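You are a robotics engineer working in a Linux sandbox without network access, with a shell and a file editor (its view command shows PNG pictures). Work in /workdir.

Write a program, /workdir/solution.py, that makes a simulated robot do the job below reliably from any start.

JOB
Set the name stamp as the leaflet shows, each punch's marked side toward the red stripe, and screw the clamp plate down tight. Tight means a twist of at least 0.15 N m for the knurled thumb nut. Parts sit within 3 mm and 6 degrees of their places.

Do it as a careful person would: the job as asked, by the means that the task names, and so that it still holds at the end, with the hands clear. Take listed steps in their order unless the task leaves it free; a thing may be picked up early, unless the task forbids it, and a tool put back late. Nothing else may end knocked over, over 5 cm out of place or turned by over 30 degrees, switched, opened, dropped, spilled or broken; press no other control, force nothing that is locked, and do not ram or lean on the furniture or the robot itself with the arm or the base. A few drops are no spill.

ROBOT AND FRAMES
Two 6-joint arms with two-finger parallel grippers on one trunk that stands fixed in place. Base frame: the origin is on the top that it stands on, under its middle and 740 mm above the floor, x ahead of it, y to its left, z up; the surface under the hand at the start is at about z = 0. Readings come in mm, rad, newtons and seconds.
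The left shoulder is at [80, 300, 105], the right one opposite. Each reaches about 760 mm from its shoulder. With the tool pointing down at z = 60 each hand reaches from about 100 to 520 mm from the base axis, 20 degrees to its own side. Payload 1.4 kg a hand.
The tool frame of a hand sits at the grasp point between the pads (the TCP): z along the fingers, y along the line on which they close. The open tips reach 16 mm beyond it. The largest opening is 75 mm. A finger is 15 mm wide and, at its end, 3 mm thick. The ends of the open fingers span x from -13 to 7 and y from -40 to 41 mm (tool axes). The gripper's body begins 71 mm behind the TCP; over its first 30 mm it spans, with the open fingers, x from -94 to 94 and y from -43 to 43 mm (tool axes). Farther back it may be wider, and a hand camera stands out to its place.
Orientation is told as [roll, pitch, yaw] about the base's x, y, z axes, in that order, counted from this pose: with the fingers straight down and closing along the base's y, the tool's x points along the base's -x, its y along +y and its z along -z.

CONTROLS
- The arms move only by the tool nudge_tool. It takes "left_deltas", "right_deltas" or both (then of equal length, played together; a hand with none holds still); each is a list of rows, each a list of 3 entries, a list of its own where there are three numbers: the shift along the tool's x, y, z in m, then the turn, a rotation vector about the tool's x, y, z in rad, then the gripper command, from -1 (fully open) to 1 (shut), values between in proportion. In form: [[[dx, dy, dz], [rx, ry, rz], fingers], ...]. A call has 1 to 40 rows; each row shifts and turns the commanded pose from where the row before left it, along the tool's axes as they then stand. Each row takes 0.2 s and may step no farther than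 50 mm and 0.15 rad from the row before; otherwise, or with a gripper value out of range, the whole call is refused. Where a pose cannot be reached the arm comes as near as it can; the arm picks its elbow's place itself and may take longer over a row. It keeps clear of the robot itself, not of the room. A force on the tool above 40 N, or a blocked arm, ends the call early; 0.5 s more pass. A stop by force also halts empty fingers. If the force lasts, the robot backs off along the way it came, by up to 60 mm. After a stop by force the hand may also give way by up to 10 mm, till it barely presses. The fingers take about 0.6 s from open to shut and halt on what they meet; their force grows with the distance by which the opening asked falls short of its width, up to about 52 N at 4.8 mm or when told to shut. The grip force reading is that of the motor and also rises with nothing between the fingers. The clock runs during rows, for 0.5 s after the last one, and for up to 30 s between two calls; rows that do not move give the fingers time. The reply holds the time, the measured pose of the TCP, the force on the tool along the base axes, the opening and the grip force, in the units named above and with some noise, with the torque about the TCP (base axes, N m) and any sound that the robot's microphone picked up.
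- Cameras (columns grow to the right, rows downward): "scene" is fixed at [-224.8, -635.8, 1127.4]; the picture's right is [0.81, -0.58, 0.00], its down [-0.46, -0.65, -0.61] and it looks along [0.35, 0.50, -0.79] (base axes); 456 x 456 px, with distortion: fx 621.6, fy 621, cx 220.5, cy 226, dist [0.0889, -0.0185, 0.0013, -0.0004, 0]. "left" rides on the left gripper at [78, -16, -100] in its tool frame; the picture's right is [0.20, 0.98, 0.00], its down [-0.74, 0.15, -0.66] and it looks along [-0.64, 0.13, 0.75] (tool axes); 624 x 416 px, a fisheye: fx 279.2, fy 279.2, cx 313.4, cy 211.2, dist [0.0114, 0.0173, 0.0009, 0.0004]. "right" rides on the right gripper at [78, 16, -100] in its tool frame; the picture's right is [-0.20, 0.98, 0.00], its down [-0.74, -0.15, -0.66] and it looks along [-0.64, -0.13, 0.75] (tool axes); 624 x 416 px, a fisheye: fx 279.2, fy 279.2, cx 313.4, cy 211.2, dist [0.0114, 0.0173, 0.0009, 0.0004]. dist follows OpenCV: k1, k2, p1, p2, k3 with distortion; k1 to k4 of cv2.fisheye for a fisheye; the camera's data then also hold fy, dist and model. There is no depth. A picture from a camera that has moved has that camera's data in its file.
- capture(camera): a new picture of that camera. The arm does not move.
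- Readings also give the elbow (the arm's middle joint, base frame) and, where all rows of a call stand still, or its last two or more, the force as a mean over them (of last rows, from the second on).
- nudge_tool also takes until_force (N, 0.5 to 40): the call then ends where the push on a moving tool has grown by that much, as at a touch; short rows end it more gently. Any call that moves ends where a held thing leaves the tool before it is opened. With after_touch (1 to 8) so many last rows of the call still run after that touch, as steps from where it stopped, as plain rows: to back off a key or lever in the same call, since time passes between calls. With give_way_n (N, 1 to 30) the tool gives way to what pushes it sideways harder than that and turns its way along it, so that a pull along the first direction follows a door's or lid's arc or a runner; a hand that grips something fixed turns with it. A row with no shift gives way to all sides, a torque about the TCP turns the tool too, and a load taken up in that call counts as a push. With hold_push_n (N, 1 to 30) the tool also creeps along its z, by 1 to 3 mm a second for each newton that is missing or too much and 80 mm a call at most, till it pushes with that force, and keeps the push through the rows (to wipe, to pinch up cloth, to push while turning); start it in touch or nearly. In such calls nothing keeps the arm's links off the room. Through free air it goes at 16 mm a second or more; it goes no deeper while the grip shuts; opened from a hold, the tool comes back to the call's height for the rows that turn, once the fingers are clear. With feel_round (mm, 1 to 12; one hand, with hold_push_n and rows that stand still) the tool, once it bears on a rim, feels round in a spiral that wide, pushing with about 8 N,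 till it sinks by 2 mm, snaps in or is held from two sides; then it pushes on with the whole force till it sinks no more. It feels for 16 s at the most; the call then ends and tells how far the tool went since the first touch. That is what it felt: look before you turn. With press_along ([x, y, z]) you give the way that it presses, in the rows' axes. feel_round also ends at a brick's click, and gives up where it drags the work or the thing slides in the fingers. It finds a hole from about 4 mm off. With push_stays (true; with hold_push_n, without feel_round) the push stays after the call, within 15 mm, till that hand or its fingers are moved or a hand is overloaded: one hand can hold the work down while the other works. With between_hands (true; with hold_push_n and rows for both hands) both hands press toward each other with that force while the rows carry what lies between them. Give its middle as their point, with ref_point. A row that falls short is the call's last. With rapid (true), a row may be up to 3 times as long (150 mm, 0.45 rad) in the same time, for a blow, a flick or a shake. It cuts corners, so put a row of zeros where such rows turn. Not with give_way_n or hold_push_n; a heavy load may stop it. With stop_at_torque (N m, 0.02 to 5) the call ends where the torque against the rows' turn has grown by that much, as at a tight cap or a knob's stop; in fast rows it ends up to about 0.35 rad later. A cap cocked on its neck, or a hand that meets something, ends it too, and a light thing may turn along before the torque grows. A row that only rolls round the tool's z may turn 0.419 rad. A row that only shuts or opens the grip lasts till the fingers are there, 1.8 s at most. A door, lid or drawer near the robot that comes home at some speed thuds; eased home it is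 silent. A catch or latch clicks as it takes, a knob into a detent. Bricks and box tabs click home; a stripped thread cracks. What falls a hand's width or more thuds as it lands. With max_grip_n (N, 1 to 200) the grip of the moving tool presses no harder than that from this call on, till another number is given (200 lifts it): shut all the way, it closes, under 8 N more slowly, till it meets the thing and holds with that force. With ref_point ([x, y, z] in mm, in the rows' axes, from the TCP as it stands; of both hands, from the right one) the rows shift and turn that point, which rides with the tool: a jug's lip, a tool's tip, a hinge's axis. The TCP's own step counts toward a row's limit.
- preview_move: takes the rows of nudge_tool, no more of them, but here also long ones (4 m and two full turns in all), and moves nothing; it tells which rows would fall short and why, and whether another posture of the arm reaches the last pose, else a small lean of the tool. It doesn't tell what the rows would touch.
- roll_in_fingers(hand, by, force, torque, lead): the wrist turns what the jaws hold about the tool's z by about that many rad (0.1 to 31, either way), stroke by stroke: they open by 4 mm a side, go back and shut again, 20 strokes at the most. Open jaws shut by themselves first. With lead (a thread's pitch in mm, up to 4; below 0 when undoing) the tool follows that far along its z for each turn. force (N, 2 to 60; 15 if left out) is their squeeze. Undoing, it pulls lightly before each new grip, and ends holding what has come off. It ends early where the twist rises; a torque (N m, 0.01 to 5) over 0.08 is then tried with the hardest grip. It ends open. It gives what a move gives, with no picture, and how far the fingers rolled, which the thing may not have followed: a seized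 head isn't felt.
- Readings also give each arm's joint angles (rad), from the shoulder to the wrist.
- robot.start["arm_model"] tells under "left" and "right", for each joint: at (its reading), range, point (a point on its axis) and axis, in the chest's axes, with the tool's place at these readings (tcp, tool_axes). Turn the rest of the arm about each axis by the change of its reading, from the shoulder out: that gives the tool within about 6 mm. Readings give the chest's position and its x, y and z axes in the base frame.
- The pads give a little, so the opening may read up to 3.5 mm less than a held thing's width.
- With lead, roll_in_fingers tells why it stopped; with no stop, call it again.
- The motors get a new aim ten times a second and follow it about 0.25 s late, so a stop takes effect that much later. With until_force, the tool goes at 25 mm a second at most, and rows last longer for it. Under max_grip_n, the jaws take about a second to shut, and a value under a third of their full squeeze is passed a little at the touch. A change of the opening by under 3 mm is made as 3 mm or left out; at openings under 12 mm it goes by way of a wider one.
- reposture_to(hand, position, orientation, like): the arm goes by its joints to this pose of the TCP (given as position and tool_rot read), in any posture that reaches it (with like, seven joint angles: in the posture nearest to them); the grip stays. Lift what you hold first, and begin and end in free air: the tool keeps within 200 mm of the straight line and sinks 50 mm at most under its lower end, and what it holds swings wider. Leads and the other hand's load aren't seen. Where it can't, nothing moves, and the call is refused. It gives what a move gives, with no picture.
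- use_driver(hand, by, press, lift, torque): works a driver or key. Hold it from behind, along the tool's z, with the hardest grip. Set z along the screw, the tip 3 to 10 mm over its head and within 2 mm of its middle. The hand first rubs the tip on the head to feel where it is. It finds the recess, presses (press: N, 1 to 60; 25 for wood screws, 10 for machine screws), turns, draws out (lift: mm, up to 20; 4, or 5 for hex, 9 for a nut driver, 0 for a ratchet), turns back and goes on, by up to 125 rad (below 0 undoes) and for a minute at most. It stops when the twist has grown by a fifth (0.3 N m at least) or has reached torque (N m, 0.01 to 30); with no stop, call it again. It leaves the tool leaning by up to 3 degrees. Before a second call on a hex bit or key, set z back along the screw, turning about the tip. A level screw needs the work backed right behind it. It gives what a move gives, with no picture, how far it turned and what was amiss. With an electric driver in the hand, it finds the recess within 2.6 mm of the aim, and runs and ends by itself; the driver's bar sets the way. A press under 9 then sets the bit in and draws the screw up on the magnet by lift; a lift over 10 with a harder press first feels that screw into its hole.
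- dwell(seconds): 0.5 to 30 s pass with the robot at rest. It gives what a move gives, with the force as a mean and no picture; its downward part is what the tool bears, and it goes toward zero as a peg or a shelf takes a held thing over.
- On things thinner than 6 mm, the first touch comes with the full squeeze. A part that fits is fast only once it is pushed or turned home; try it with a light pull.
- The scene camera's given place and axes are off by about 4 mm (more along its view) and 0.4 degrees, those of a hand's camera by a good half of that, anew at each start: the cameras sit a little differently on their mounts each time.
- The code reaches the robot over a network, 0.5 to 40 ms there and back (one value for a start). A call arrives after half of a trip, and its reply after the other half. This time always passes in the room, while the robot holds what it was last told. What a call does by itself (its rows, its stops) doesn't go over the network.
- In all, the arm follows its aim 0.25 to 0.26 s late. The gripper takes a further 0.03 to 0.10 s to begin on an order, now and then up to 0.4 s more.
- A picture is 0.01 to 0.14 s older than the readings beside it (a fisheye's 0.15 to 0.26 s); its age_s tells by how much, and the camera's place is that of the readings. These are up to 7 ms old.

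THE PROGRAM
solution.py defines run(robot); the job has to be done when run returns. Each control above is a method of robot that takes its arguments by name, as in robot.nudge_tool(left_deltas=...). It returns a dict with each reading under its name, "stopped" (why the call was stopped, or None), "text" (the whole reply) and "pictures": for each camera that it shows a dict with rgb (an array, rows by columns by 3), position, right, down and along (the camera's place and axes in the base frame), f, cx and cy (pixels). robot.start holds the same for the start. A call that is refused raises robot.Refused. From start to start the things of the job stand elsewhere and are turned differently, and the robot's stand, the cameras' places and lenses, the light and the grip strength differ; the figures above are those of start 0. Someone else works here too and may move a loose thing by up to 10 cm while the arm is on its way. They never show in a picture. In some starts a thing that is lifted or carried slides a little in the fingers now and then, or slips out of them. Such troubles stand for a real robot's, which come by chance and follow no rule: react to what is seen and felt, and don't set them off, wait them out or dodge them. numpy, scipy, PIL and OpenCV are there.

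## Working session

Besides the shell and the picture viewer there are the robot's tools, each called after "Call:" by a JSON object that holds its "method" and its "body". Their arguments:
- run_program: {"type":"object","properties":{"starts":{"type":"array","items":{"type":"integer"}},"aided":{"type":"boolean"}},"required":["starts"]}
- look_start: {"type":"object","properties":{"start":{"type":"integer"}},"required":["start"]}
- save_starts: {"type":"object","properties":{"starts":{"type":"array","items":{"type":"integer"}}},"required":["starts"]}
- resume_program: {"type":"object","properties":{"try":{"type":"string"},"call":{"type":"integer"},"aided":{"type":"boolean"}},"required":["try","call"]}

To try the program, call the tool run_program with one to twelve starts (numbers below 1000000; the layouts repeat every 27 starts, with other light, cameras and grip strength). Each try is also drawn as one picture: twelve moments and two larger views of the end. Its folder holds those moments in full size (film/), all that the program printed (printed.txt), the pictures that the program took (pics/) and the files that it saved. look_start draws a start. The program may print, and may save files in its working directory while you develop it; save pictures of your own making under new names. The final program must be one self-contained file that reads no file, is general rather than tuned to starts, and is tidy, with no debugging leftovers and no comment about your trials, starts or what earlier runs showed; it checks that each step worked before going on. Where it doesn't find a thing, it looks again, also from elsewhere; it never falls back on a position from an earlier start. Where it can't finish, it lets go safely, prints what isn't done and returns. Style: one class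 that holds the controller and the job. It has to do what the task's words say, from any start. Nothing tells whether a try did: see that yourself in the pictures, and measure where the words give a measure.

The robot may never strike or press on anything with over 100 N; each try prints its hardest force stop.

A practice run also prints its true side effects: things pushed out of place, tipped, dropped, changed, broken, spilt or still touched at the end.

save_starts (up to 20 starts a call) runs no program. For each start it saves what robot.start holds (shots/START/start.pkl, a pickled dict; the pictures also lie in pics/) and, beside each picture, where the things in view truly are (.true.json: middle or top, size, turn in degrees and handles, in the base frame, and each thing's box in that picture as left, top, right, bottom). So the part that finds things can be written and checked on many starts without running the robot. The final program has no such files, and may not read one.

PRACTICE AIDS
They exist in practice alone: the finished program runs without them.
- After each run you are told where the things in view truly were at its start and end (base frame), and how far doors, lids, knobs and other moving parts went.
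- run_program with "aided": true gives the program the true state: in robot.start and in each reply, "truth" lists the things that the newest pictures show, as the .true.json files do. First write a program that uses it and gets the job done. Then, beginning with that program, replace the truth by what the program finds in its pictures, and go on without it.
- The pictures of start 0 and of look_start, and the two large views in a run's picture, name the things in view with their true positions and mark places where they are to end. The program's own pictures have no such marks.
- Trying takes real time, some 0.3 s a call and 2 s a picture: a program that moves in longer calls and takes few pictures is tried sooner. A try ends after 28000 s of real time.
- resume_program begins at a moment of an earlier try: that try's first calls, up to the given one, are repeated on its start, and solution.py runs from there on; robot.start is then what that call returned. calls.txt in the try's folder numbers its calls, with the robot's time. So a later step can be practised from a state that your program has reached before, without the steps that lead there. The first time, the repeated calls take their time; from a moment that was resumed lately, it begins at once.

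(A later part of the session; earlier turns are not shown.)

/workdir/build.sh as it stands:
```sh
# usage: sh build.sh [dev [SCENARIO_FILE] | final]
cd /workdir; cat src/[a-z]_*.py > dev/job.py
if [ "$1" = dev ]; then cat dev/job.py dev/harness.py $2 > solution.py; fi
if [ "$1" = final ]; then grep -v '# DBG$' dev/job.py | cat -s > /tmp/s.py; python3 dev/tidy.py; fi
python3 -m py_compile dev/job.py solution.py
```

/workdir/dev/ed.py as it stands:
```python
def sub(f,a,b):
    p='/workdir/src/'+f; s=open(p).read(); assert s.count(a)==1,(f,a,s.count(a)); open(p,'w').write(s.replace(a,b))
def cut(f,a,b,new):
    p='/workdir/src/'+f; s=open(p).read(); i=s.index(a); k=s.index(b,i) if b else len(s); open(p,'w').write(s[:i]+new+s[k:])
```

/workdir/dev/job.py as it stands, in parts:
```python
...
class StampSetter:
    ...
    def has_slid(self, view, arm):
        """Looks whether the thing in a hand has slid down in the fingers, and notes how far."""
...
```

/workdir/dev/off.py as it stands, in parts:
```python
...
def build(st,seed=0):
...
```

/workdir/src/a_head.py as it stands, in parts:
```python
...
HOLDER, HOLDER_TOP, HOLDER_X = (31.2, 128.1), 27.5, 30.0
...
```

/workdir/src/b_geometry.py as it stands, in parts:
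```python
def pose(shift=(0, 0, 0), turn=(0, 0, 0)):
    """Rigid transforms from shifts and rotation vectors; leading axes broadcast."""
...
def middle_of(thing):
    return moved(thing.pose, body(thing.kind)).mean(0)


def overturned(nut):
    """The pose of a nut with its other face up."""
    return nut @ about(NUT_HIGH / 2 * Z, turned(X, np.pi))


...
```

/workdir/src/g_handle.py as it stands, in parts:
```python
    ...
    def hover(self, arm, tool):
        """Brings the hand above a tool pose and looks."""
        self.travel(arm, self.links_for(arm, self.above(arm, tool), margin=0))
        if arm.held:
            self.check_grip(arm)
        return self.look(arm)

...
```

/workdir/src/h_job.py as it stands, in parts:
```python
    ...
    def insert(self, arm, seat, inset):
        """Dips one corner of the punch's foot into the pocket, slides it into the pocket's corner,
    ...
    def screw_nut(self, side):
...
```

```bash
cd /workdir && cat src/g_handle.py
```

```text
    # Planning grasps

    def effort(self, arm, tools):
        """How awkward tool poses are for an arm; infinite where it can't take them and rise."""
        tilt = np.arccos(np.clip(-tools[..., 2, 2], -1, 1))
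        costs = np.full(tilt.shape, np.inf)
        level = (tilt < 0.97) & (abs(tools[..., 2, 1]) < min(0.2 + 0.1 * self.troubles, 0.5))
        both = np.stack([tools[level], pose(45 * Z) @ tools[level]])
        links = self.links_for(arm, both, margin=0.1)
        reached = ((links[..., 2] > 0.6) & (arm.side * links[..., 0] > -1.55)).all(0)
        if reached.any():
            level[level], both, links = reached, both[:, reached], links[:, reached]
            cramped = (np.maximum(0.4 - np.minimum(links - LOW, HIGH - links), 0) ** 2).sum(-1)
            room = self.room_from_body(arm, both, links).min(0)
            usable = room > -3 - 2 * self.troubles
            for barred, too_little in arm.barred:
                usable &= (abs(links[0] - barred).max(-1) > 0.4) | (room > too_little + 1.5)
            cost = 30 * cramped.max(0) + (np.maximum(24 - room, 0) / 8) ** 2
            costs[level] = np.where(usable, cost, np.inf) + 4 * tilt[level] ** 2
        return costs

    def room_from_body(self, arm, tools, links):
        """About how much nearer the hand may come to the arms' feet, the trunk and the upper arm."""
        balls = moved(inv(self.base) @ tools, BALLS[:, :3] * (1, arm.side, 1))
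        feet = norm(np.where(Y > 0, abs(balls), balls) - (12, 300, -11), axis=-1) - 131
        trunk = norm(balls - np.clip(balls, (-17, 0, 0), (-17, 0, 79)), axis=-1) - 48
        local = moved(inv(arm.foot @ chain(np.nan_to_num(links))[1]), balls)
        upper = norm(local - np.clip(local, 0, LINKS[2]), axis=-1) - 47
        return (np.min([feet, trunk, upper], 0) - BALLS[:, 3]).min(-1)

    def permitted(self, arm, tool):
        """Asks the robot whether an arm gets down to a pose without meeting its own body."""
        self.make_way(arm)
        tools = pose([45 * Z, 0 * Z]) @ tool
        links, parked = self.links_for(arm, tools, margin=0), self.parking(arm)
        top, goal = links - arm.model[6:12]
        aims = np.vstack([np.linspace(arm.aim, parked, 8)[1:], np.linspace(parked, top, 10)[1:], goal])
        try:
            answer = self.robot.preview_move(**self.rows(arm, aims))["text"]
        except self.robot.Refused:
            return True
        short = re.search(r"short by ([\d.]+) mm and ([\d.]+) rad; no clear posture", answer)
        if short and float(short[1]) + 100 * float(short[2]) > 3 + 4 * self.troubles:
            self.say("   barred", self.room_from_body(arm, tools, links), answer[:140])  # DBG
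            arm.barred.append((links[1], self.room_from_body(arm, tools, links).min()))
            return False
        return True

    def add_crowding(self, costs, relief, tools, outline):
        """Adds to the costs of tool poses for how near the hand comes to things."""
        usable = np.isfinite(costs)
        room = self.clearance(relief, pose(1.5 * Z) @ tools[usable], outline)
        costs[usable] += np.where(room > 1.5, np.maximum(8 - room, 0) ** 2 / 5, np.inf)

    def stopovers(self, thing, relief):
        """Poses in which a thing can be put down on the way."""
        if thing.kind == "plate":
            return pose(grid(PLATE_X, (0, -25, 25), REST_TOP))
        free = (abs(relief[..., 0] - MAT_TOP) < 0.5).astype(np.uint8)
        cells = grid(range(-140, 141, 4), range(-340, 341, 4))
        room = cv2.distanceTransform(free, cv2.DIST_L2, 5)[tuple((cells + RELIEF_SPAN).astype(int).T)]
        worth = np.minimum(room, 45) - abs(cells[:, 1]) / 25 + self.random.random(len(cells))
        spots, worth = [], np.where(room > 24, worth, 0)
        while len(spots) < 12 and worth.max() > 0:
            spots.append([*cells[worth.argmax()], MAT_TOP])
            worth[norm(cells - spots[-1][:2], axis=1) < 60] = 0
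        tilts = [(0, 0)]
        if thing.pose[2, 2] < 0.9:
            tilts += [(0, 90), (99, 0)] if thing.kind == "punch" else [(25, 0), (45, 0), (90, 0), (180, 0)]
        turns = turned(Z, np.radians(np.arange(0, 360, 20)))[:, None] @ resting(thing.kind, tilts)
        return (pose(spots)[:, None, None] @ turns).reshape(-1, 4, 4)

    def plan(self, thing, finish):
        """The cheapest chain of grasps that ends in one which the finish allows; that makes a cost
        for each arm and grasp out of the height map. Gives the chain's first link: arm, grasp,
        and the pose to put the thing down in."""
        grasps, relief = self.grasps[thing.kind], self.relief(but=[thing])
        finish = finish(relief)
        if np.isinf(finish).all():
            raise RuntimeError(f"no hand gets to the place of the {thing.kind}")
        outlines = [self.outline(arm, OPENING[thing.kind]) for arm in self.arms]
        first = np.array([self.effort(arm, thing.pose @ grasps.poses) for arm in self.arms])
        for costs, outline in zip(first, outlines):
            self.add_crowding(costs, relief, thing.pose @ grasps.poses, outline)
        first += grasps.drawbacks + 3 * self.troubles * self.random.random(first.shape)
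        direct = first + finish + (np.inf if thing.kind == "punch" and not thing.sided else 0)
        a, g = lowest(direct)
        link = SimpleNamespace(cost=direct[a, g], thing=thing, arm=self.arms[a],
                               grasp=grasps.poses[g], stopover=None)
        if link.cost < REGRASP or np.isinf(first).all():
            self.say("  plan", thing.letter or thing.kind, thing.pose[:2, 3].round(), "%.1f direct" % link.cost, link.arm.name, grasps.leans[g], grasps.drawbacks[g])  # DBG
            return link
        keep = grasps.plain | (first.min(0) < np.sort(first.min(0))[:40].max())
        poses, places, checked = grasps.poses[keep], self.stopovers(thing, relief), set()
        costs = np.array([[self.effort(arm, place @ poses) for place in places] for arm in self.arms])
        while True:
            cost, (a, g), route = best_route(first[:, keep], costs, finish[:, keep], grasps.drawbacks[keep])
            if cost >= link.cost:
                self.say("  plan", thing.letter or thing.kind, thing.pose[:2, 3].round(), "%.1f direct" % link.cost, link.arm.name, len(checked))  # DBG
                return link
            if checked.issuperset(route):
                self.say("  plan", thing.letter or thing.kind, thing.pose[:2, 3].round(), "%.1f" % cost, self.arms[a].name, grasps.leans[keep][g], grasps.drawbacks[keep][g], "->", places[route[0]][:2, 3].round(), places[route[0]][:3, 2], len(route), len(checked))  # DBG
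                return SimpleNamespace(cost=cost, thing=thing, arm=self.arms[a], grasp=poses[g],
                                       stopover=places[route[0]])
            for place in set(route) - checked:
                checked.add(place)
                for row, outline in zip(costs[:, place], outlines):
                    self.add_crowding(row, relief, places[place] @ poses, outline)

    # Picking up and putting down

    def hover(self, arm, tool):
        """Brings the hand above a tool pose and looks."""
        self.travel(arm, self.links_for(arm, self.above(arm, tool), margin=0))
        if arm.held:
            self.check_grip(arm)
        return self.look(arm)

    def miss(self, thing):
        self.forget(thing)
        self.lost.append(thing)
        self.plate_is_landmark &= thing is not self.plate

    def lose(self, thing, why):
        self.miss(thing)
        raise RuntimeError(f"the {thing.kind} {why}")

    def opening_for(self, arm, thing, tool):
        """How wide the fingers open around a thing: wider than they have to where there is room."""
        least, relief = WIDE if thing.askew else OPENING[thing.kind], self.relief(but=[thing])
        openings = np.minimum(least + np.array([0, 6, 12]), 75)
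        rooms = [self.clearance(relief, pose(5 * Z) @ tool, self.outline(arm, wide)) for wide in openings]
        return float(openings[np.argmax(np.minimum(rooms, 7) + openings / 20)])

    def pick(self, arm, thing, grasp):
        """Looks at a thing from above, grips it, notes how it is held, and lifts it."""
        opening = arm.opening = self.opening_for(arm, thing, thing.pose @ grasp)
        place = self.measure(self.hover(arm, thing.pose @ grasp), thing)
        if place is None:
            self.lose(thing, "is no longer where it was seen")
        thing.pose, goal = place, place @ grasp
        near = pose((np.ptp(corners(self.boxes_of(thing)[-1])[:, 2]) + 3) * Z) @ goal
        self.glide(arm, self.above(arm, goal), near)
        self.settle(arm, near, 2.5)
        self.glide(arm, goal, step=3)
        self.say("   down", opening, twist(inv(goal) @ self.tool(arm))[:3])  # DBG
        self.settle(arm, goal, 1.0)
        self.say("   at grasp", twist(inv(goal) @ self.tool(arm)) * [1, 1, 1, 57, 57, 57])  # DBG
        if norm((self.tool(arm) - goal)[:3, 3]) > 7:
            raise RuntimeError(f"the hand does not get down to the {thing.kind}")
        self.grip(arm, 0)
        if thing.letter and not thing.askew and arm.gap > 2 * FOOT[1] - 2:
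            # The fingers have caught the foot, so the punch stands higher than it seemed.
            self.grip(arm, opening)
            thing.pose = pose(3 * Z) @ thing.pose
            self.glide(arm, thing.pose @ grasp, step=1.5)
            self.grip(arm, 0)
        if not self.holds(arm, thing):
            self.grip(arm, opening)
            self.lose(thing, "was missed by the fingers")
        thing.grasp = inv(self.tool(arm)) @ thing.pose
        if thing.kind == "punch" and not thing.askew:
            # The pads turn a punch square to themselves.
            axis = thing.grasp[:3, abs(thing.grasp[1, :3]).argmax()]
            thing.grasp = about(10 * Z, pose(turn=np.cross(axis, Y) * np.sign(axis[1]))) @ thing.grasp
        if thing.kind == "plate":
            self.plate_is_landmark = False
        else:
            thing.grasp[1, 3] -= moved(thing.grasp, body(thing.kind))[:, 1].mean()
        thing.pose, arm.held = self.tool(arm) @ thing.grasp, thing
        self.say("   holds", arm.gap, twist(inv(goal) @ thing.pose @ inv(thing.grasp)) * [1, 1, 1, 57, 57, 57])  # DBG
        self.rise(arm)

    def holds(self, arm, thing):
        least, most = HOLD["punch" if thing.askew else thing.kind]
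        return least < arm.gap < most

    def check_grip(self, arm):
        if not self.holds(arm, arm.held):
            raise RuntimeError(f"the {arm.held.kind} has left the fingers")

    def watch_plate(self, view, arm):
        """Notes how the plate lies in the fingers. Tells whether the picture showed that."""
        for spread, reaches in (((.5, 2, 2, .05, .005, .008), (9, 3, 2)),
                                ((1, 5, 8, .1, .03, .02), (25, 14, 7, 3, 2))):
            place, match = self.fit_plate([view], self.plate.pose, spread, reaches)
            self.say("   plate in hand", twist(inv(self.plate.pose) @ place) * [1, 1, 1, 57, 57, 57], "%.2f" % match, "at", twist(inv(self.holder @ pose(HOLDER_TOP * Z)) @ place) * [1, 1, 1, 57, 57, 57])  # DBG
            if match > 0.55:
                self.plate.pose, self.plate.grasp = place, inv(self.tool(arm)) @ place
                return True
        return False

    def release(self, arm, place, opening):
        """Lets go of a thing that now has the given pose, and lifts the hand off it."""
        arm.held.pose, arm.held = place, None
        self.grip(arm, opening)
        self.rise(arm)

    def put(self, arm, place):
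        thing = arm.held
        view = self.hover(arm, place @ inv(thing.grasp))
        if thing.kind == "plate":
            self.watch_plate(view, arm)
        else:
            self.has_slid(view, arm)
        goal = place @ inv(thing.grasp)
        self.glide(arm, self.above(arm, goal), pose(4 * Z) @ goal)
        self.glide(arm, pose(-1.5 * Z) @ goal, step=1.5, free=False)
        off = (self.tool(arm) @ thing.grasp - place)[:3, 3]
        self.say("   put", off)  # DBG
        self.release(arm, pose(off * (1, 1, 0)) @ place, WIDE if thing.askew else OPENING[thing.kind])
        if thing.askew or abs(place[2, 2]) < 0.99 or (thing.kind == "punch" and not thing.letter):
            self.forget(thing)
            self.search(place[:3, 3], 30)
            for nut in self.loose("nut") if thing.kind == "nut" else ():
                if nut.pose[:3, 2] @ place[:3, 2] < -0.5:
                    nut.pose = overturned(nut.pose)

    def put_aside(self, arm):
        """Puts what a hand holds down on the nearest good place."""
        thing, relief = arm.held, self.relief(but=[arm.held])
        places = self.stopovers(thing, relief)
        tools = places @ inv(thing.grasp)
        costs = self.effort(arm, tools)
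        self.add_crowding(costs, relief, tools, self.outline(arm, OPENING[thing.kind]))
        upward = thing.pose[2, :3] if thing.askew else Z
        costs += 40 * (1 - places[:, 2, :3] @ upward) + norm(tools - self.tool(arm), axis=(1, 2)) / 100
        self.put(arm, places[costs.argmin()])

    def rescue(self, thing):
        """Gets a thing out of a corner in which no square grasp reaches it."""
        if thing is self.plate:
            self.lose(thing, "can't be reached")
        points, relief = moved(thing.pose, body(thing.kind)), self.relief(but=[thing])
        middle = np.maximum(points.mean(0), (-np.inf, -np.inf, points[:, 2].max() - 8))
        yaws, leans, backs = grid(np.radians(range(0, 360, 10)), range(-55, 56, 5), (0, 3, 6, 9)).T
        tools = hand_poses(middle, yaws, leans, backs + 10)
        skews = np.arccos(np.minimum(abs(tools[:, :3, 1] @ thing.pose[:3, :3]).max(1), 1))
        for _ in range(8):
            costs = np.array([self.effort(arm, tools) + backs / 2 + 10 * skews for arm in self.arms])
            for row, arm in zip(costs, self.arms):
                self.add_crowding(row, relief, tools, self.outline(arm, WIDE))
            costs += 3 * self.troubles * self.random.random(costs.shape)
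            a, g = lowest(costs)
            self.say("  rescue", thing.letter or thing.kind, middle, "%.1f" % costs[a, g], self.arms[a].name, yaws[g] * 57.3, leans[g], backs[g], skews[g] * 57.3)  # DBG
            if np.isfinite(costs[a, g]) and self.permitted(self.arms[a], tools[g]):
                thing.askew = True
                self.pick(self.arms[a], thing, inv(thing.pose) @ tools[g])
                return self.put_aside(self.arms[a])
        self.lose(thing, "can't be reached")

    def loose(self, kind, letter=None):
        """The things that may serve: those with the letter, or else those not read yet."""
        things = [thing for thing in self.things if thing.kind == kind and not thing.seat]
        return ([thing for thing in things if thing.letter == letter]
                or [thing for thing in things if not thing.letter])

    def fetch(self, kind, letter, finish):
        """Gets a thing into a hand, in a grasp that the finish allows. Gives the arm."""
        for _ in range(24):
            if kind != "plate" and not self.loose(kind, letter):
                self.search()
            things = [self.plate] if kind == "plate" else self.loose(kind, letter)
            if not things:
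                raise RuntimeError(f"no {kind} {letter or ''} was found")
            for thing in things:
                if thing.letter and not thing.sided:
                    self.find_marked_side(thing)
            link = min((self.plan(thing, finish) for thing in things), key=lambda link: link.cost)
            if not np.isfinite(link.cost):
                self.rescue(link.thing)
                continue
            if not all(self.permitted(link.arm, place @ link.grasp)
                       for place in (link.thing.pose, link.stopover) if place is not None):
                continue
            self.pick(link.arm, link.thing, link.grasp)
            if link.stopover is None:
                return link.arm
            self.put(link.arm, link.stopover)
        raise RuntimeError(f"the {kind} could not be brought into a good grasp")

    def empty_hands(self):
        for arm in self.arms:
            if arm.held:
                self.grip(arm, 0)
                if self.holds(arm, arm.held):
                    self.put_aside(arm)
                else:
                    self.miss(arm.held)
                    arm.held = None

    def move_away(self, thing):
        link = self.plan(thing, lambda relief: np.zeros((2, len(self.grasps[thing.kind].poses))))
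        if np.isfinite(link.cost):
            self.pick(link.arm, thing, link.grasp)
            self.put_aside(link.arm)
        else:
            self.rescue(thing)

    def recover(self):
        """Empties the hands, looks for what has gone missing, and clears the holder and the plate."""
        for arm in self.arms:
            arm.barred = []
        self.empty_hands()
        while self.lost:
            thing = self.lost[-1]
            if thing is self.plate:
                self.find_plate()
            else:
                self.search(thing.pose[:3, 3], 125)
            self.lost = [other for other in self.lost if other is not thing]
        for thing in self.things:
            if not thing.seat and thing.pose[2, 3] > 12 and self.ground(middle_of(thing)) > MAT_TOP + 1:
                self.move_away(thing)
```

```bash
cd /workdir && cat src/h_job.py dev/harness.py dev/sc1.py dev/off.py
```

```text
    # The job

    def survey(self):
        for arm in self.arms:
            self.park(arm)
        self.find_station()
        for arm in self.arms:
            self.calibrate(arm)
        self.look_over(np.zeros(2), 500)
        self.find_leaflet()
        self.note_strays(np.zeros(2), 500)
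        self.surveyed = True

    def entry(self, seat, inset, height, tilt):
        """A punch over its pocket: its foot's leading corner lies so far inside the pocket's corner
        and so high over the rim, and the punch is tilted about that corner by a share of TILT."""
        shift = pose((*np.broadcast_to(inset, 2), HOLDER_TOP - POCKET_FLOOR + height))
        return self.pocket(*seat) @ shift @ about(-np.r_[FOOT[:2], 0], pose(turn=tilt * TILT))

    def seating_costs(self, seat, relief):
        """For each arm and grasp, how poorly it can set a punch into a pocket."""
        grasps = self.grasps["punch"]
        suited = (abs(grasps.poses[:, 1, 1]) > 0.9) & (abs(grasps.leans - 15) <= 15) & (grasps.drawbacks < 2)
        tools = np.array([self.pocket(*seat), self.entry(seat, 3, 2.5, 1)])[:, None] @ grasps.poses
        finish = np.full((2, len(suited)), np.inf)
        for costs, arm in zip(finish, self.arms):
            costs[suited] = self.effort(arm, tools[:, suited]).max(0) + grasps.drawbacks[suited]
            self.add_crowding(costs, relief, tools[0], self.outline(arm, 11))
        return finish

    def set_punch(self, seat):
        arm = self.fetch("punch", LINES[seat[0]][1][seat[1]], partial(self.seating_costs, seat))
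        punch = arm.held
        for inset in (3.2, 4.5, 2.5, 5.5):
            if self.insert(arm, seat, (min(inset, 3.2), inset)):
                punch.seat = seat
                return self.release(arm, self.pocket(*seat), 20)
        raise RuntimeError("the punch does not go into its pocket")

    def insert(self, arm, seat, inset):
        """Dips one corner of the punch's foot into the pocket, slides it into the pocket's corner,
        rights the punch and lowers it. Tells whether it reached the floor."""
        punch = arm.held

        def at(inset, height, tilt):
            return self.entry(seat, inset, height, tilt) @ inv(punch.grasp)

        def state(tag):  # DBG
            now = inv(self.pocket(*seat)) @ self.tool(arm) @ punch.grasp  # DBG
            self.say("   " + tag, moved(now, [-np.r_[FOOT[:2], 0]])[0] + np.r_[FOOT[:2], -11], twist(now)[3:] * 57)  # DBG

        def off():
            return (inv(self.pocket(*seat)) @ self.tool(arm) @ punch.grasp)[:3, 3]

        if self.has_slid(self.hover(arm, at((-1, 1), 2.5, 1)), arm):
            raise RuntimeError("the punch has slid in the fingers")
        self.glide(arm, self.above(arm, at((-1, 1), 2.5, 1)), at(inset, 2.5, 1))
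        self.settle(arm, at(inset, 2.5, 1), 0.8)
        state("over")  # DBG
        self.glide(arm, at(inset, -3.5, 1), step=1.5, free=False)
        state("dipped")  # DBG
        self.glide(arm, at(0, -3.5, 1), step=1, free=False, push=(-1.1, 1.1, -1))
        state("cornered")  # DBG
        self.glide(arm, at(0, -3.5, 0), step=3.5, free=False, push=(-0.9, 0.9, -1.2))
        state("upright")  # DBG
        if norm(off()[:2]) < 5.5:
            self.glide(arm, at(0, -15, 0), step=2, free=False)
        state("down")  # DBG
        self.check_grip(arm)
        return off()[2] < 3.5

    def check_lines(self):
        """Looks whether each punch stands in its pocket and shows its letter."""
        self.views, doubtful = [], [thing for thing in self.things if thing.seat]
        for _ in range(3):
            self.inspect(np.array([punch.pose[:3, 3] + FACE_Z * Z for punch in doubtful]), need=0.3)
            doubtful = [punch for punch in doubtful if not any(
                place is not None and norm((place - punch.pose)[:3, 3]) < 4 for place in (
                    self.measure(view, punch) for view in self.close_views(punch.pose[:3, 3])))]
            if not doubtful:
                return
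        self.lose(doubtful[0], "does not stand in its pocket")

    def lay_plate(self):
        self.check_lines()
        plate, goal, grasps = self.plate, self.holder @ pose(HOLDER_TOP * Z), self.grasps["plate"]
        unsuited = np.where((grasps.leans >= 15) & (grasps.drawbacks == 0), 0, np.inf)
        finish = np.array([self.effort(arm, goal @ grasps.poses) + unsuited for arm in self.arms])
        arm = self.fetch("plate", None, lambda relief: finish)

        def at(height, shift=(0, 0)):
            return pose((*shift, height)) @ goal @ inv(plate.grasp)

        def higher_end(place):
            return moved(inv(goal) @ place, [-STUD_Y * Y, STUD_Y * Y])[:, 2].max()

        def watch(view):
            if not self.watch_plate(view, arm):
                raise RuntimeError("the plate is not seen in the fingers")
            return higher_end(plate.pose)

        watch(self.look(arm))
        for _ in range(5):
            watch(self.hover(arm, at(0)))
            self.glide(arm, at(23))
            self.settle(arm, at(23), 0.6, lever=STUD_Y)
            self.glide(arm, at(15), step=1.5, free=False)
            circling = [at(15 - turn / 3, 2 * np.array([np.cos(turn), np.sin(turn)]))
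                        for turn in np.linspace(0, 6 * np.pi, 30)]
            self.drive(arm, self.links_for(arm, np.array(circling), margin=0), free=False)
            if watch(self.look(arm)) < 13.5:
                self.glide(arm, at(1), step=2, free=False, push=(0, 0, -2))
                if watch(self.look(arm)) < 10:
                    break
        else:
            raise RuntimeError("the plate does not go over the punches and studs")
        self.release(arm, goal, 75)
        place, match = self.fit_plate([self.look(arm)], goal, (0.5, 0.5, 4, 0.02, 0.03, 0.005))
        self.say("   laid", twist(inv(goal) @ place) * [1, 1, 1, 57, 57, 57], "%.2f" % match)  # DBG
        if match < 0.5 or higher_end(place) > 8:
            self.lose(plate, "does not lie on the holder")
        plate.seat, self.plate_is_landmark = "holder", True

    def stroke_of(self, arm, stud, grasp):
        """The stud's pose turned to where an arm's clockwise stroke begins, and the stroke's angle."""
        starts = stud @ turned(Z, -0.05 * np.arange(126))
        rolls = self.links_for(arm, starts @ pose(STUD_TOP * Z) @ grasp, margin=0.1)[:, 5]
        if np.isnan(rolls).all():
            return stud, 0.0
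        first = np.nanargmin(rolls)
        return starts[first], 0.05 * (np.isnan(np.roll(rolls, -first)).argmax() - 1)

    def stroke_costs(self, stud, leans):
        """For each arm and each lean of the hand, how poorly it can turn a nut on the stud."""
        spans = np.array([[self.stroke_of(arm, stud, grasp)[1] for grasp in hand_poses(8 * Z, 0, leans, 10)]
                          for arm in self.arms])
        return np.where(spans > 1, 5 * (4.2 - spans) + leans / 5, np.inf)

    def screw_nut(self, side):
        stud, grasps = self.holder @ pose((0, side * STUD_Y, 0)), self.grasps["nut"]
        costs = self.stroke_costs(stud, NUT_LEANS)
        if not any(thing.seat == side for thing in self.things):
            finish = np.full((2, len(grasps.leans)), np.inf)
            for lean, cost in zip(NUT_LEANS, costs.T):
                finish[:, (grasps.leans == lean) & (grasps.drawbacks == 0)] = cost[:, None]
            self.start_nut(self.fetch("nut", None, lambda relief: finish), stud, side)
        arm, lean = lowest(costs)
        nut = next(thing for thing in self.things if thing.seat == side)
        self.tighten(self.arms[arm], nut, stud, hand_poses(9 * Z, 0, NUT_LEANS[lean], 10))
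        self.tight.append(side)

    def twirl(self, arm, grasp, start, heights, angles, step, **options):
        """Turns the tool clockwise about a stud, between two heights of the nut and two angles."""
        way = np.linspace(*np.c_[heights, angles], int(abs(angles[1] - angles[0]) / step) + 2)[1:]
        tools = start @ pose(np.outer(way[:, 0], Z), np.outer(-way[:, 1], Z)) @ grasp
        self.drive(arm, self.links_for(arm, tools, margin=-0.1), free=False, **options)

    def start_nut(self, arm, stud, side):
        """Sets the held nut on a stud and turns it till a light pull shows that the thread holds."""
        nut = arm.held
        grasp = inv(nut.grasp)
        start, span = self.stroke_of(arm, stud, grasp)
        over = start @ pose((STUD_TOP + 2.5) * Z) @ grasp
        for _ in range(4):
            if self.has_slid(self.hover(arm, over), arm):
                raise RuntimeError("the nut has slid in the fingers")
            self.glide(arm, over)
            self.settle(arm, over, 0.6)
            self.say("   over stud", (inv(start) @ nut.pose)[:3, 3])  # DBG
            self.glide(arm, pose(-6.5 * Z) @ over, step=1.5, free=False)
            self.say("   on stud", (inv(start) @ nut.pose)[:3, 3])  # DBG
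            self.twirl(arm, grasp, start, (STUD_TOP - 4, STUD_TOP - 5), (0, span), 0.135)
            self.say("   turned", (inv(start) @ nut.pose)[:3, 3])  # DBG
            turned_on = self.tool(arm)
            self.glide(arm, pose(7.5 * Z) @ turned_on, step=2, free=False)
            self.say("   pulled", (inv(start) @ nut.pose)[:3, 3], arm.gap)  # DBG
            self.check_grip(arm)
            if (self.tool(arm) - turned_on)[2, 3] < 3:
                self.glide(arm, turned_on, step=3, free=False)
                nut.seat = side
                return self.release(arm, stud @ pose(THREAD_START * Z), OPENING["nut"])
        # Both faces look alike, but only one takes the thread.
        nut.grasp = overturned(nut.grasp)
        raise RuntimeError("the nut does not catch the thread, and is to be turned over")

    def tighten(self, arm, nut, stud, grasp):
        """Runs a nut down stroke by stroke, then makes sure of the twist that it bears."""
        start, span = self.stroke_of(arm, stud, grasp)
        bottom, snug = HOLDER_TOP + PLATE_THICK, False

        def angle():
            return (1 - heading(inv(start) @ self.tool(arm) @ inv(grasp))) % (2 * np.pi) - 1

        arm.opening = OPENING["nut"]
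        around = start @ pose(nut.pose[2, 3] * Z) @ grasp
        self.hover(arm, around)
        self.glide(arm, around)
        for _ in range(int(70 / span)):
            height, first = nut.pose[2, 3], 0.2 * span * snug
            self.twirl(arm, grasp, start, (height, height), (angle(), first), 0.4, rapid=True)
            self.settle(arm, start @ pose(height * Z, -first * Z) @ grasp, 1.2, lever=0)
            self.say("   regrip", "%.1f" % height, (inv(start) @ self.tool(arm) @ inv(grasp))[:3, 3])  # DBG
            self.grip(arm, 0)
            if abs(arm.gap - 2 * NUT_RADIUS) > 3.5:
                self.grip(arm, OPENING["nut"])
                self.lose(nut, "is not on its stud")
            try:
                if snug and self.bears_twist(arm, grasp, start, height, first):
                    return
                snug = False
                self.twirl(arm, grasp, start, (height, height - span * THREAD / (2 * np.pi)),
                           (angle(), span), 0.3, rapid=True, stop_at_torque=0.25)
            except RuntimeError as trouble:
                self.say("   ", trouble)  # DBG
                snug = True
            finally:
                self.say("   stroke", "%.2f" % angle(), (inv(start) @ self.tool(arm) @ inv(grasp))[:3, 3], arm.reply[arm.name + "_wrist_torque"], arm.gap)  # DBG
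                nut.pose[2, 3] = max(height - (angle() - first) * THREAD / (2 * np.pi), bottom)
                self.grip(arm, OPENING["nut"])
            if arm.astray:
                self.resync(arm)
        raise RuntimeError("the nut does not get tight")

    def bears_twist(self, arm, grasp, start, height, first):
        """Turns on slowly. Tells whether the nut resists with more than the twist that is asked
        for and the wrist's friction together."""
        for angle in first + np.arange(0, 0.6, 0.1):
            self.twirl(arm, grasp, start, (height, height), (angle, angle + 0.1), 0.03)
            self.say("   twist", "%.1f" % angle, arm.reply[arm.name + "_wrist_torque"])  # DBG
            if arm.reply[arm.name + "_wrist_torque"][2] > TIGHT + WRIST_FRICTION:
                return True
        return False

    def open_steps(self):
        """What is left to do, in its order: the words for each step, and its function."""
        taken = [thing.seat for thing in self.things]
        steps = [] if self.surveyed else [("the survey of the table", self.survey)]
        steps += [(f"punch {index + 1} of line {row + 1}", partial(self.set_punch, (row, index)))
                  for row, index in SEATS if (row, index) not in taken]
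        steps += [] if self.plate.seat else [("the clamp plate", self.lay_plate)]
        return steps + [(f"the {arm.name} nut", partial(self.screw_nut, arm.side))
                        for arm in self.arms if arm.side not in self.tight]

    def attempt(self, task, *actions):
        """Does a step of the job. Tells whether it went without trouble."""
        try:
            for action in actions:
                action()
        except (RuntimeError, self.robot.Refused) as trouble:
            print(f"Trouble with {task}: {trouble}.")
            self.say("TROUBLE", task, trouble)  # DBG
            return False
        return True

    def clear_hands(self):
        for arm in sorted(self.arms, key=lambda arm: arm.parked):
            self.park(arm)

    def work(self):
        for arm in self.arms:
            self.mount_camera(arm)
        for _ in range(70):
            if not self.open_steps() or self.troubles > 7:
                break
            task, step = self.open_steps()[0]
            self.troubles = 0 if self.attempt(task, self.recover, step) else self.troubles + 1
        for _ in range(4):
            if self.attempt("clearing the hands", self.empty_hands, self.clear_hands):
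                break
        if self.open_steps():
            print("Not done: " + ", ".join(task for task, _ in self.open_steps()) + ".")


def run(robot):
    StampSetter(robot).work()


# ---- development harness ----
import sys, os, pickle, time, traceback, json, resource
np.set_printoptions(precision=2, suppress=True, linewidth=250)


class Proxy:
    def __init__(s, robot, n=0):
        s.r, s.n, s.start, s.Refused, s.clock, s.truth = robot, n, robot.start, robot.Refused, 0, None

    def __getattr__(s, name):
        f = getattr(s.r, name)

        def call(**k):
            s.n += 1
            if s.clock > LIMIT:
                raise TimeoutError("time limit of the harness")
            r = f(**k)
            s.clock = r.get("clock", s.clock)
            if r.get("truth"):
                s.truth = r["truth"]
            for line in r["text"].split("\n"):
                if "sound" in line or "heard" in line or "out of reach" in line or "stopped" in line:
                    print("%d %.0f   !! %s" % (s.n, s.clock, line[:200]), file=open("log.txt", "a"))
            return r
        return call


class Dev(StampSetter):
    count = -1

    def say(s, *a):
        print(getattr(s.robot, "n", 0), "%.0f" % getattr(s.robot, "clock", 0), *a, file=open("log.txt", "a"))

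    def look(s, arm):
        v = super().look(arm)
        if not v.sure or norm(v.fit.six[:3]) > 5 or v.fit.share < .7:
            s.say("   view", arm.name, "sure" if v.sure else "UNSURE", "%.2f" % v.fit.share, v.fit.good.sum(), v.fit.six * [1, 1, 1, 57, 57, 57])
        pickle.dump((s.robot.n, arm.name, v.pose, s.tool(arm), arm.gap, s.robot.truth, s.base, arm.held and arm.held.grasp), open("views.pkl", "ab"))
        return v

    def learn_lead(s, arm, joints):
        pickle.dump((s.robot.n, arm.name, arm.aim.copy(), arm.q.copy(), arm.way.copy(), joints.copy(), sys._getframe(2).f_code.co_name, arm.held and arm.held.kind), open("leads.pkl", "ab"))
        super().learn_lead(arm, joints)

    def attempt(s, task, *a):
        s.count += 1
        state = {k: v for k, v in s.__dict__.items() if k not in ("robot", "views", "patterns", "grasps", "mount_camera")}
        state["arms"] = [SimpleNamespace(**{**arm.__dict__, "window": SimpleNamespace(lens={k: v for k, v in arm.window.lens.items() if k != "rgb"}, margin=arm.window.margin)}) for arm in s.arms]
        pickle.dump(state, open("ck_%02d_%d.pkl" % (s.count, s.robot.n), "wb"))
        s.say("==", task, "real %.0f cpu %.0f MB %d" % (time.time() - T0, time.process_time(), resource.getrusage(0).ru_maxrss // 1024))
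        return super().attempt(task, *a)


T0 = time.time()


def run(robot):
    try:
        if RESUME:
            s = Scenario.__new__(Scenario)
            s.__dict__.update(pickle.load(open(RESUME, "rb")))
            s.robot, s.views = Proxy(robot, int(RESUME[:-4].split("_")[-1])), []
            s.patterns, s.grasps = s.letter_patterns(), {kind: grasps_of(kind) for kind in OPENING}
            s.count -= 1
            s.mount_camera = lambda arm: None
        else:
            s = Scenario(Proxy(robot))
        s.work()
        s.say("END real %.0f cpu %.0f" % (time.time() - T0, time.process_time()))
    except TimeoutError:
        print("cut by the harness")
    except Exception:
        print(traceback.format_exc(), file=open("log.txt", "a"))
        raise


Scenario, LIMIT, RESUME = Dev, 3800, None


class Sabotage(Dev):
    """odd seeds: drops punches over holder and plate; even seeds: drops the plate"""
    done = ()

    def drop(s, arm, xy):
        tool = s.tool(arm)
        goal = pose(np.r_[xy - arm.held.pose[:2, 3], 0]) @ tool
        s.hover(arm, goal)
        s.say("SABOTAGE", arm.held.kind, arm.held.letter, arm.held.pose[:3, 3])
        s.grip(arm, 75 if arm.held.kind == "plate" else 40)
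        raise RuntimeError("sabotage")

    @property
    def rng(s):
        return np.random.default_rng(int(abs(s.robot.start["left_position"][0]) * 10) + s.count)

    @property
    def plates(s):
        return int(os.getcwd().split("start")[-1].split("/")[0]) % 2 == 0 if "start" in os.getcwd() else int(abs(s.robot.start["left_position"][0]) * 10) % 2 == 0

    def insert(s, arm, seat, inset):
        if seat[1] >= 2 and seat not in s.done:
            s.done += (seat,)
            r = s.rng
            s.drop(arm, np.array([r.choice([30, -85]) + r.uniform(-22, 22), -arm.side * r.uniform(-100, 20)]))
        return super().insert(arm, seat, inset)

    def check_lines(s):
        pass

    def fetch(s, kind, letter, finish):
        arm = super().fetch(kind, letter, finish)
        if kind == "plate" and len(s.done) < 4:
            s.done += (0,)
            r = s.rng
            s.drop(arm, np.array([r.uniform(-120, 10), r.uniform(-50, 50)]))
        if kind == "nut" and len(s.done) < 6:
            s.done += (0,)
            r = s.rng
            s.drop(arm, np.array([r.uniform(15, 45), arm.side * r.uniform(0, 110)]))
        return arm

    def open_steps(s):
        steps = super().open_steps()
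        if s.plates:
            return [t for t in steps if not t[0].startswith("punch") and "right" not in t[0]]
        return [t for t in steps if "survey" in t[0] or "line 1" in t[0]]


Scenario, LIMIT = Sabotage, 1100
# offline planner test on the true layouts
import sys,pickle,time; sys.path[:0]=['/workdir/dev','/workdir']
from job import *
from tr import truth
np.set_printoptions(precision=2,suppress=True,linewidth=200)
class O(StampSetter):
    verbose=False
    def say(s,*a):
        if s.verbose: print(*a)
    def pick(s,arm,thing,grasp): arm.held=thing; thing.grasp=inv(grasp); s.n+=1; s.n+=100*thing.askew
    def put(s,arm,place):
        t=arm.held; t.pose=place; arm.held=None; t.askew=False
        if t.kind=='nut': t.pose=pose((*place[:2,3],9.2))
        if t.kind=='punch' and place[2,2]>.9 and not t.letter: t.letter=t.true; t.sided=True; t.pose=place@turned(Z,np.pi*s.random.integers(2))
    def insert(s,arm,seat,i): return True
    def release(s,arm,place,o): arm.held.pose,arm.held=place,None
    def look(s,arm): return None
    def measure(s,v,p): return True
    def start_nut(s,a,b,side): a.held.seat=side; a.held.pose=b; a.held=None
    def tighten(s,*a): pass
    def permitted(s,a,t): return True
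    def search(s,*a): raise RuntimeError('search')
def build(st,seed=0):
    T=truth(st); pl=[t for t in T if t['name']=='clamp plate'][0]['centre']; o=np.array([pl[0]+85,pl[1],0])
    j=O(SimpleNamespace(start=pickle.load(open(f'/workdir/shots/{st}/start.pkl','rb')))); j.base=pose(-o); j.n=0
    pic=j.robot.start['pictures']['scene']; v=j.new_view(pic,j.base@camera_pose(pic))
    P=plane(np.arange(150,300,2),np.arange(-450,450,2),6); Lg=sample(v.channels[LIGHT],project(v,P)); wood=np.median(Lg[8:15]); I=np.clip(Lg/wood-1.35,-.25,.25)
    p=best_place(P,I,[(1,8,0,8,213),(-1,-8,0,8,213),(-1,8,228,8,15),(-1,8,-228,8,15)],np.radians(np.arange(-14,14.1,.5)))
    j.leaflet=SimpleNamespace(pose=p@turned(Y,LEAFLET_LEAN),half=210)
    L=list(map(str,np.random.default_rng(seed).permutation(list('DIVRASHABRASS'))))
    for t in T:
        c=np.array(t['centre'])-o
        if 'punch' in t['name']:
            tilt={0:(0,0),90:(0,90),100:(99,0)}[t['tilt']]
            p=max((pose((*c[:2],j.ground(c)),np.radians(t['yaw']+(90 if t['tilt']==90 else 0)+f)*Z)@resting('punch',[tilt])[0] for f in(0,180)),key=lambda p:p[:2,2]@(np.sign(c[:2])*(abs(c[:2])>MAT)))
            th=j.new_thing('punch',p); th.true=str(L.pop()) if 'letter' in t['name'] else 'E'
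            if not t['tilt']: th.letter=th.true; th.sided=True
            j.things.append(th)
        if 'nut' in t['name']:
            j.things.append(j.new_thing('nut',pose((*c[:2],9.2)) if not t['tilt'] else pose((*c[:2],0),np.pi/2*Z)@resting('nut',[(40,0)])[0]))
    return j,L
if __name__=='__main__':
  for st in map(int,sys.argv[1:]):
    j,L=build(st); t0=time.time(); out=[]
    for seat in SEATS:
        n=j.n
        try: j.set_punch(seat); out.append(j.n-n)
        except RuntimeError as e: out.append(str(e)[-12:]); 
    try:
        n=j.n; a=j.fetch('plate',None,np.array([j.effort(arm,j.holder@pose(HOLDER_TOP*Z)@j.grasps['plate'].poses) for arm in j.arms])); a.held=None; j.plate.pose=j.holder@pose(HOLDER_TOP*Z); out.append(('P',j.n-n))
        for s in(1,-1): n=j.n; j.screw_nut(s); out.append(j.n-n)
    except RuntimeError as e: out.append(str(e))
    print(st,L,out,j.n,'%.0fs'%(time.time()-t0),[(t.pose[:3,3].round().tolist(),t.pose[:3,2].round(1).tolist()) for t in j.lost],flush=True)
```

```bash
cd /workdir && python3 - <<'E'
import sys; sys.path.insert(0,'dev')
from ed import *
sub('h_job.py',"""        for _ in range(4):
            if self.has_slid(self.hover(arm, over), arm):""","""        for _ in range(3):
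            if self.has_slid(self.hover(arm, over), arm):""")
E
sed -i "s/a=j.fetch('plate',None,np.array(\(.*\)for arm in j.arms\]))/a=j.fetch('plate',None,lambda r:np.array(\1for arm in j.arms]))/" dev/off.py
sh build.sh dev && cat > dev/t42.py <<'E'
import sys; sys.path[:0]=['/workdir/dev','/workdir']
from off import *
import resource
class O2(O):
    def put(s,arm,place):
        t=arm.held; t.pose=place; arm.held=None; t.askew=False
        up=place[2,2]
        # falls flat on whichever face is lower
        if abs(up)>.2: t.pose=pose((*middle_of(t)[:2],9.2)) if up>0 else overturned(pose((*middle_of(t)[:2],9.2)))
for st in map(int,sys.argv[1:]):
    j,L=build(st); j.__class__=O2; j.verbose=True
    j.things=[t for t in j.things if t.kind=='nut' or t.letter=='E']
    for t in j.things:
        if t.kind=='nut' and t.pose[2,2]>.99: t.pose=overturned(t.pose)
    j.plate.pose=j.holder@pose(HOLDER_TOP*Z)
    t0=time.time()
    for s in (1,-1):
        n=j.n; j.screw_nut(s); print(st,s,j.n-n,'%.0fs'%(time.time()-t0),resource.getrusage(0).ru_maxrss//1024)
E
python3 dev/t42.py 0 5 9
```

```text
  plan nut [143.  32.] 47.2 right -130.0 4.5 -> [-93.   3.] [ 0.87 -0.5   0.  ] 2 93
  plan nut [ 122. -143.] 44.6 right 140.0 4.5 -> [-106. -149.] [-0.34  0.94  0.  ] 2 109
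  plan nut [143.  32.] 47.2 right -130.0 4.5 -> [-89.   3.] [ 0.87 -0.5   0.  ] 2 77
  plan nut [-106. -149.] 17.6 right 70.0 0.0 -> [-55.  -4.] [-0.24  0.66  0.71] 1 64
  plan nut [143.  32.] 46.8 right -130.0 4.5 -> [-117.  -17.] [ 0.87 -0.5   0.  ] 2 92
  plan nut [-56.  -0.] 4.6 direct left 0.0 0.0
0 1 3 39s 211
  plan nut [143.  32.] 46.6 right -130.0 4.5 -> [110.  -5.] [-0.34  0.94  0.  ] 2 45
  plan nut [110.  -5.] 17.4 left -70.0 0.0 -> [-110.   35.] [-0.45 -0.54  0.71] 1 18
  plan nut [-112.   32.] 4.6 direct right 0.0 0.0
0 -1 3 48s 211
  plan nut [134.  37.] 46.5 right -130.0 4.5 -> [ -61. -148.] [-0.64  0.77  0.  ] 2 81
  plan nut [120. -89.] 46.3 right -130.0 4.5 -> [-105. -148.] [-0.64  0.77  0.  ] 2 115
  plan nut [134.  37.] 46.6 right -130.0 4.5 -> [   2. -193.] [-0.34  0.94  0.  ] 2 71
  plan nut [-105. -148.] 17.3 right 70.0 0.0 -> [-55.  -4.] [-0.24  0.66  0.71] 1 63
  plan nut [134.  37.] 46.4 right -130.0 4.5 -> [ -77. -152.] [-0.64  0.77  0.  ] 2 78
  plan nut [-56.  -0.] 4.6 direct left 0.0 0.0
5 1 3 39s 211
  plan nut [134.  37.] 46.3 right -130.0 4.5 -> [ -66. -149.] [-0.34  0.94  0.  ] 2 36
  plan nut [ -66. -149.] 17.4 left -70.0 0.0 -> [-110.   35.] [-0.45 -0.54  0.71] 1 24
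  plan nut [-112.   32.] 5.1 direct right 0.0 0.0
5 -1 3 50s 211
  plan nut [ 91. 225.] inf direct left 397
  plan nut [ 108. -155.] 44.3 right 140.0 4.5 -> [-113. -143.] [ 0.98 -0.17  0.  ] 2 135
  plan nut [ 91. 225.] inf direct left 383
  plan nut [-113. -143.] 17.5 right 70.0 0.0 -> [-55.  -4.] [-0.24  0.66  0.71] 1 83
  plan nut [ 91. 225.] inf direct left 399
  plan nut [-56.  -0.] 4.3 direct left 0.0 0.0
9 1 3 64s 211
  plan nut [ 91. 225.] inf direct left 379
  rescue nut [ 91.   225.    14.55] 3.3 left 90.00662952534756 0.0 6.0 0.0
  plan nut [ 76. 172.] inf direct left 412
  rescue nut [ 76.   172.    14.55] 3.3 left 270.0198885760427 0.0 6.0 0.0
  plan nut [ 88. 172.] inf direct left 423
  rescue nut [ 88.   172.    14.55] 3.4 left 270.0198885760427 0.0 6.0 0.0
  plan nut [ 72. 176.] inf direct left 406
  rescue nut [ 72.   176.    14.55] 3.3 left 270.0198885760427 0.0 6.0 0.0
  plan nut [108. 124.] 46.0 right -130.0 4.5 -> [114.   3.] [-0.34  0.94  0.  ] 2 50
  plan nut [114.   3.] 17.1 left -70.0 0.0 -> [-66.   3.] [-0.45 -0.54  0.71] 1 23
  plan nut [-68.   0.] 4.3 direct right 0.0 0.0
9 -1 407 144s 267
```

```bash
cd /workdir && ls runs | tail -5; ls runs/*22* | head -30; ls runs/*22*/* | head -40; nproc; free -g
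```

```text
023_start46
023_start49
023_start62
023_start63
023_start64
runs/022_start40:
calls.txt
ck_00_0.pkl
ck_01_52.pkl
ck_02_82.pkl
ck_03_113.pkl
ck_04_129.pkl
ck_05_153.pkl
ck_06_173.pkl
ck_07_205.pkl
ck_08_246.pkl
ck_09_269.pkl
ck_10_295.pkl
ck_11_312.pkl
ck_12_346.pkl
ck_13_364.pkl
ck_14_445.pkl
ck_15_472.pkl
ck_16_547.pkl
ck_17_628.pkl
film
film.png
log.txt
pics
printed.txt
solution.py
views.pkl

runs/022_start41:
calls.txt
runs/022_start40/calls.txt
runs/022_start40/ck_00_0.pkl
runs/022_start40/ck_01_52.pkl
runs/022_start40/ck_02_82.pkl
runs/022_start40/ck_03_113.pkl
runs/022_start40/ck_04_129.pkl
runs/022_start40/ck_05_153.pkl
runs/022_start40/ck_06_173.pkl
runs/022_start40/ck_07_205.pkl
runs/022_start40/ck_08_246.pkl
runs/022_start40/ck_09_269.pkl
runs/022_start40/ck_10_295.pkl
runs/022_start40/ck_11_312.pkl
runs/022_start40/ck_12_346.pkl
runs/022_start40/ck_13_364.pkl
runs/022_start40/ck_14_445.pkl
runs/022_start40/ck_15_472.pkl
runs/022_start40/ck_16_547.pkl
runs/022_start40/ck_17_628.pkl
runs/022_start40/film.png
runs/022_start40/log.txt
runs/022_start40/printed.txt
runs/022_start40/solution.py
runs/022_start40/views.pkl
runs/022_start41/calls.txt
runs/022_start41/ck_00_0.pkl
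runs/022_start41/ck_01_60.pkl
runs/022_start41/ck_02_243.pkl
runs/022_start41/ck_03_284.pkl
runs/022_start41/ck_04_320.pkl
runs/022_start41/ck_05_365.pkl
runs/022_start41/ck_06_385.pkl
runs/022_start41/ck_07_416.pkl
runs/022_start41/ck_08_436.pkl
runs/022_start41/ck_09_459.pkl
runs/022_start41/ck_10_511.pkl
runs/022_start41/ck_11_550.pkl
runs/022_start41/ck_12_559.pkl
runs/022_start41/ck_13_582.pkl
runs/022_start41/ck_14_604.pkl
2
               total        used        free      shared  buff/cache   available
Mem:               3           0           3           0           0           3
Swap:              0           0           0
```

```bash
cd /workdir && cat > dev/sc3.py <<'E'


class Flip(Dev):
    """notes the nuts as overturned, so that one is turned over twice"""

    def check_lines(s):
        pass

    def survey(s):
        super().survey()
        for nut in s.loose("nut"):
            nut.pose = overturned(nut.pose)

    def screw_nut(s, side):
        if not hasattr(s, "only"):
            s.only = True
            nuts = sorted(s.loose("nut"), key=lambda nut: abs(nut.pose[1, 3]))
            for nut in nuts[1:]:
                nut.letter = "spare"
        super().screw_nut(side)

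    def loose(s, kind, letter=None):
        return [t for t in super().loose(kind, letter) if t.letter != "spare"]

    def note_mark(s, view, punch):
        pass

    def open_steps(s):
        return [t for t in super().open_steps() if not t[0].startswith("punch") and "right" not in t[0]]


Scenario, LIMIT = Flip, 1000
E
sh build.sh dev dev/sc3.py
```

```text
(no output)
```

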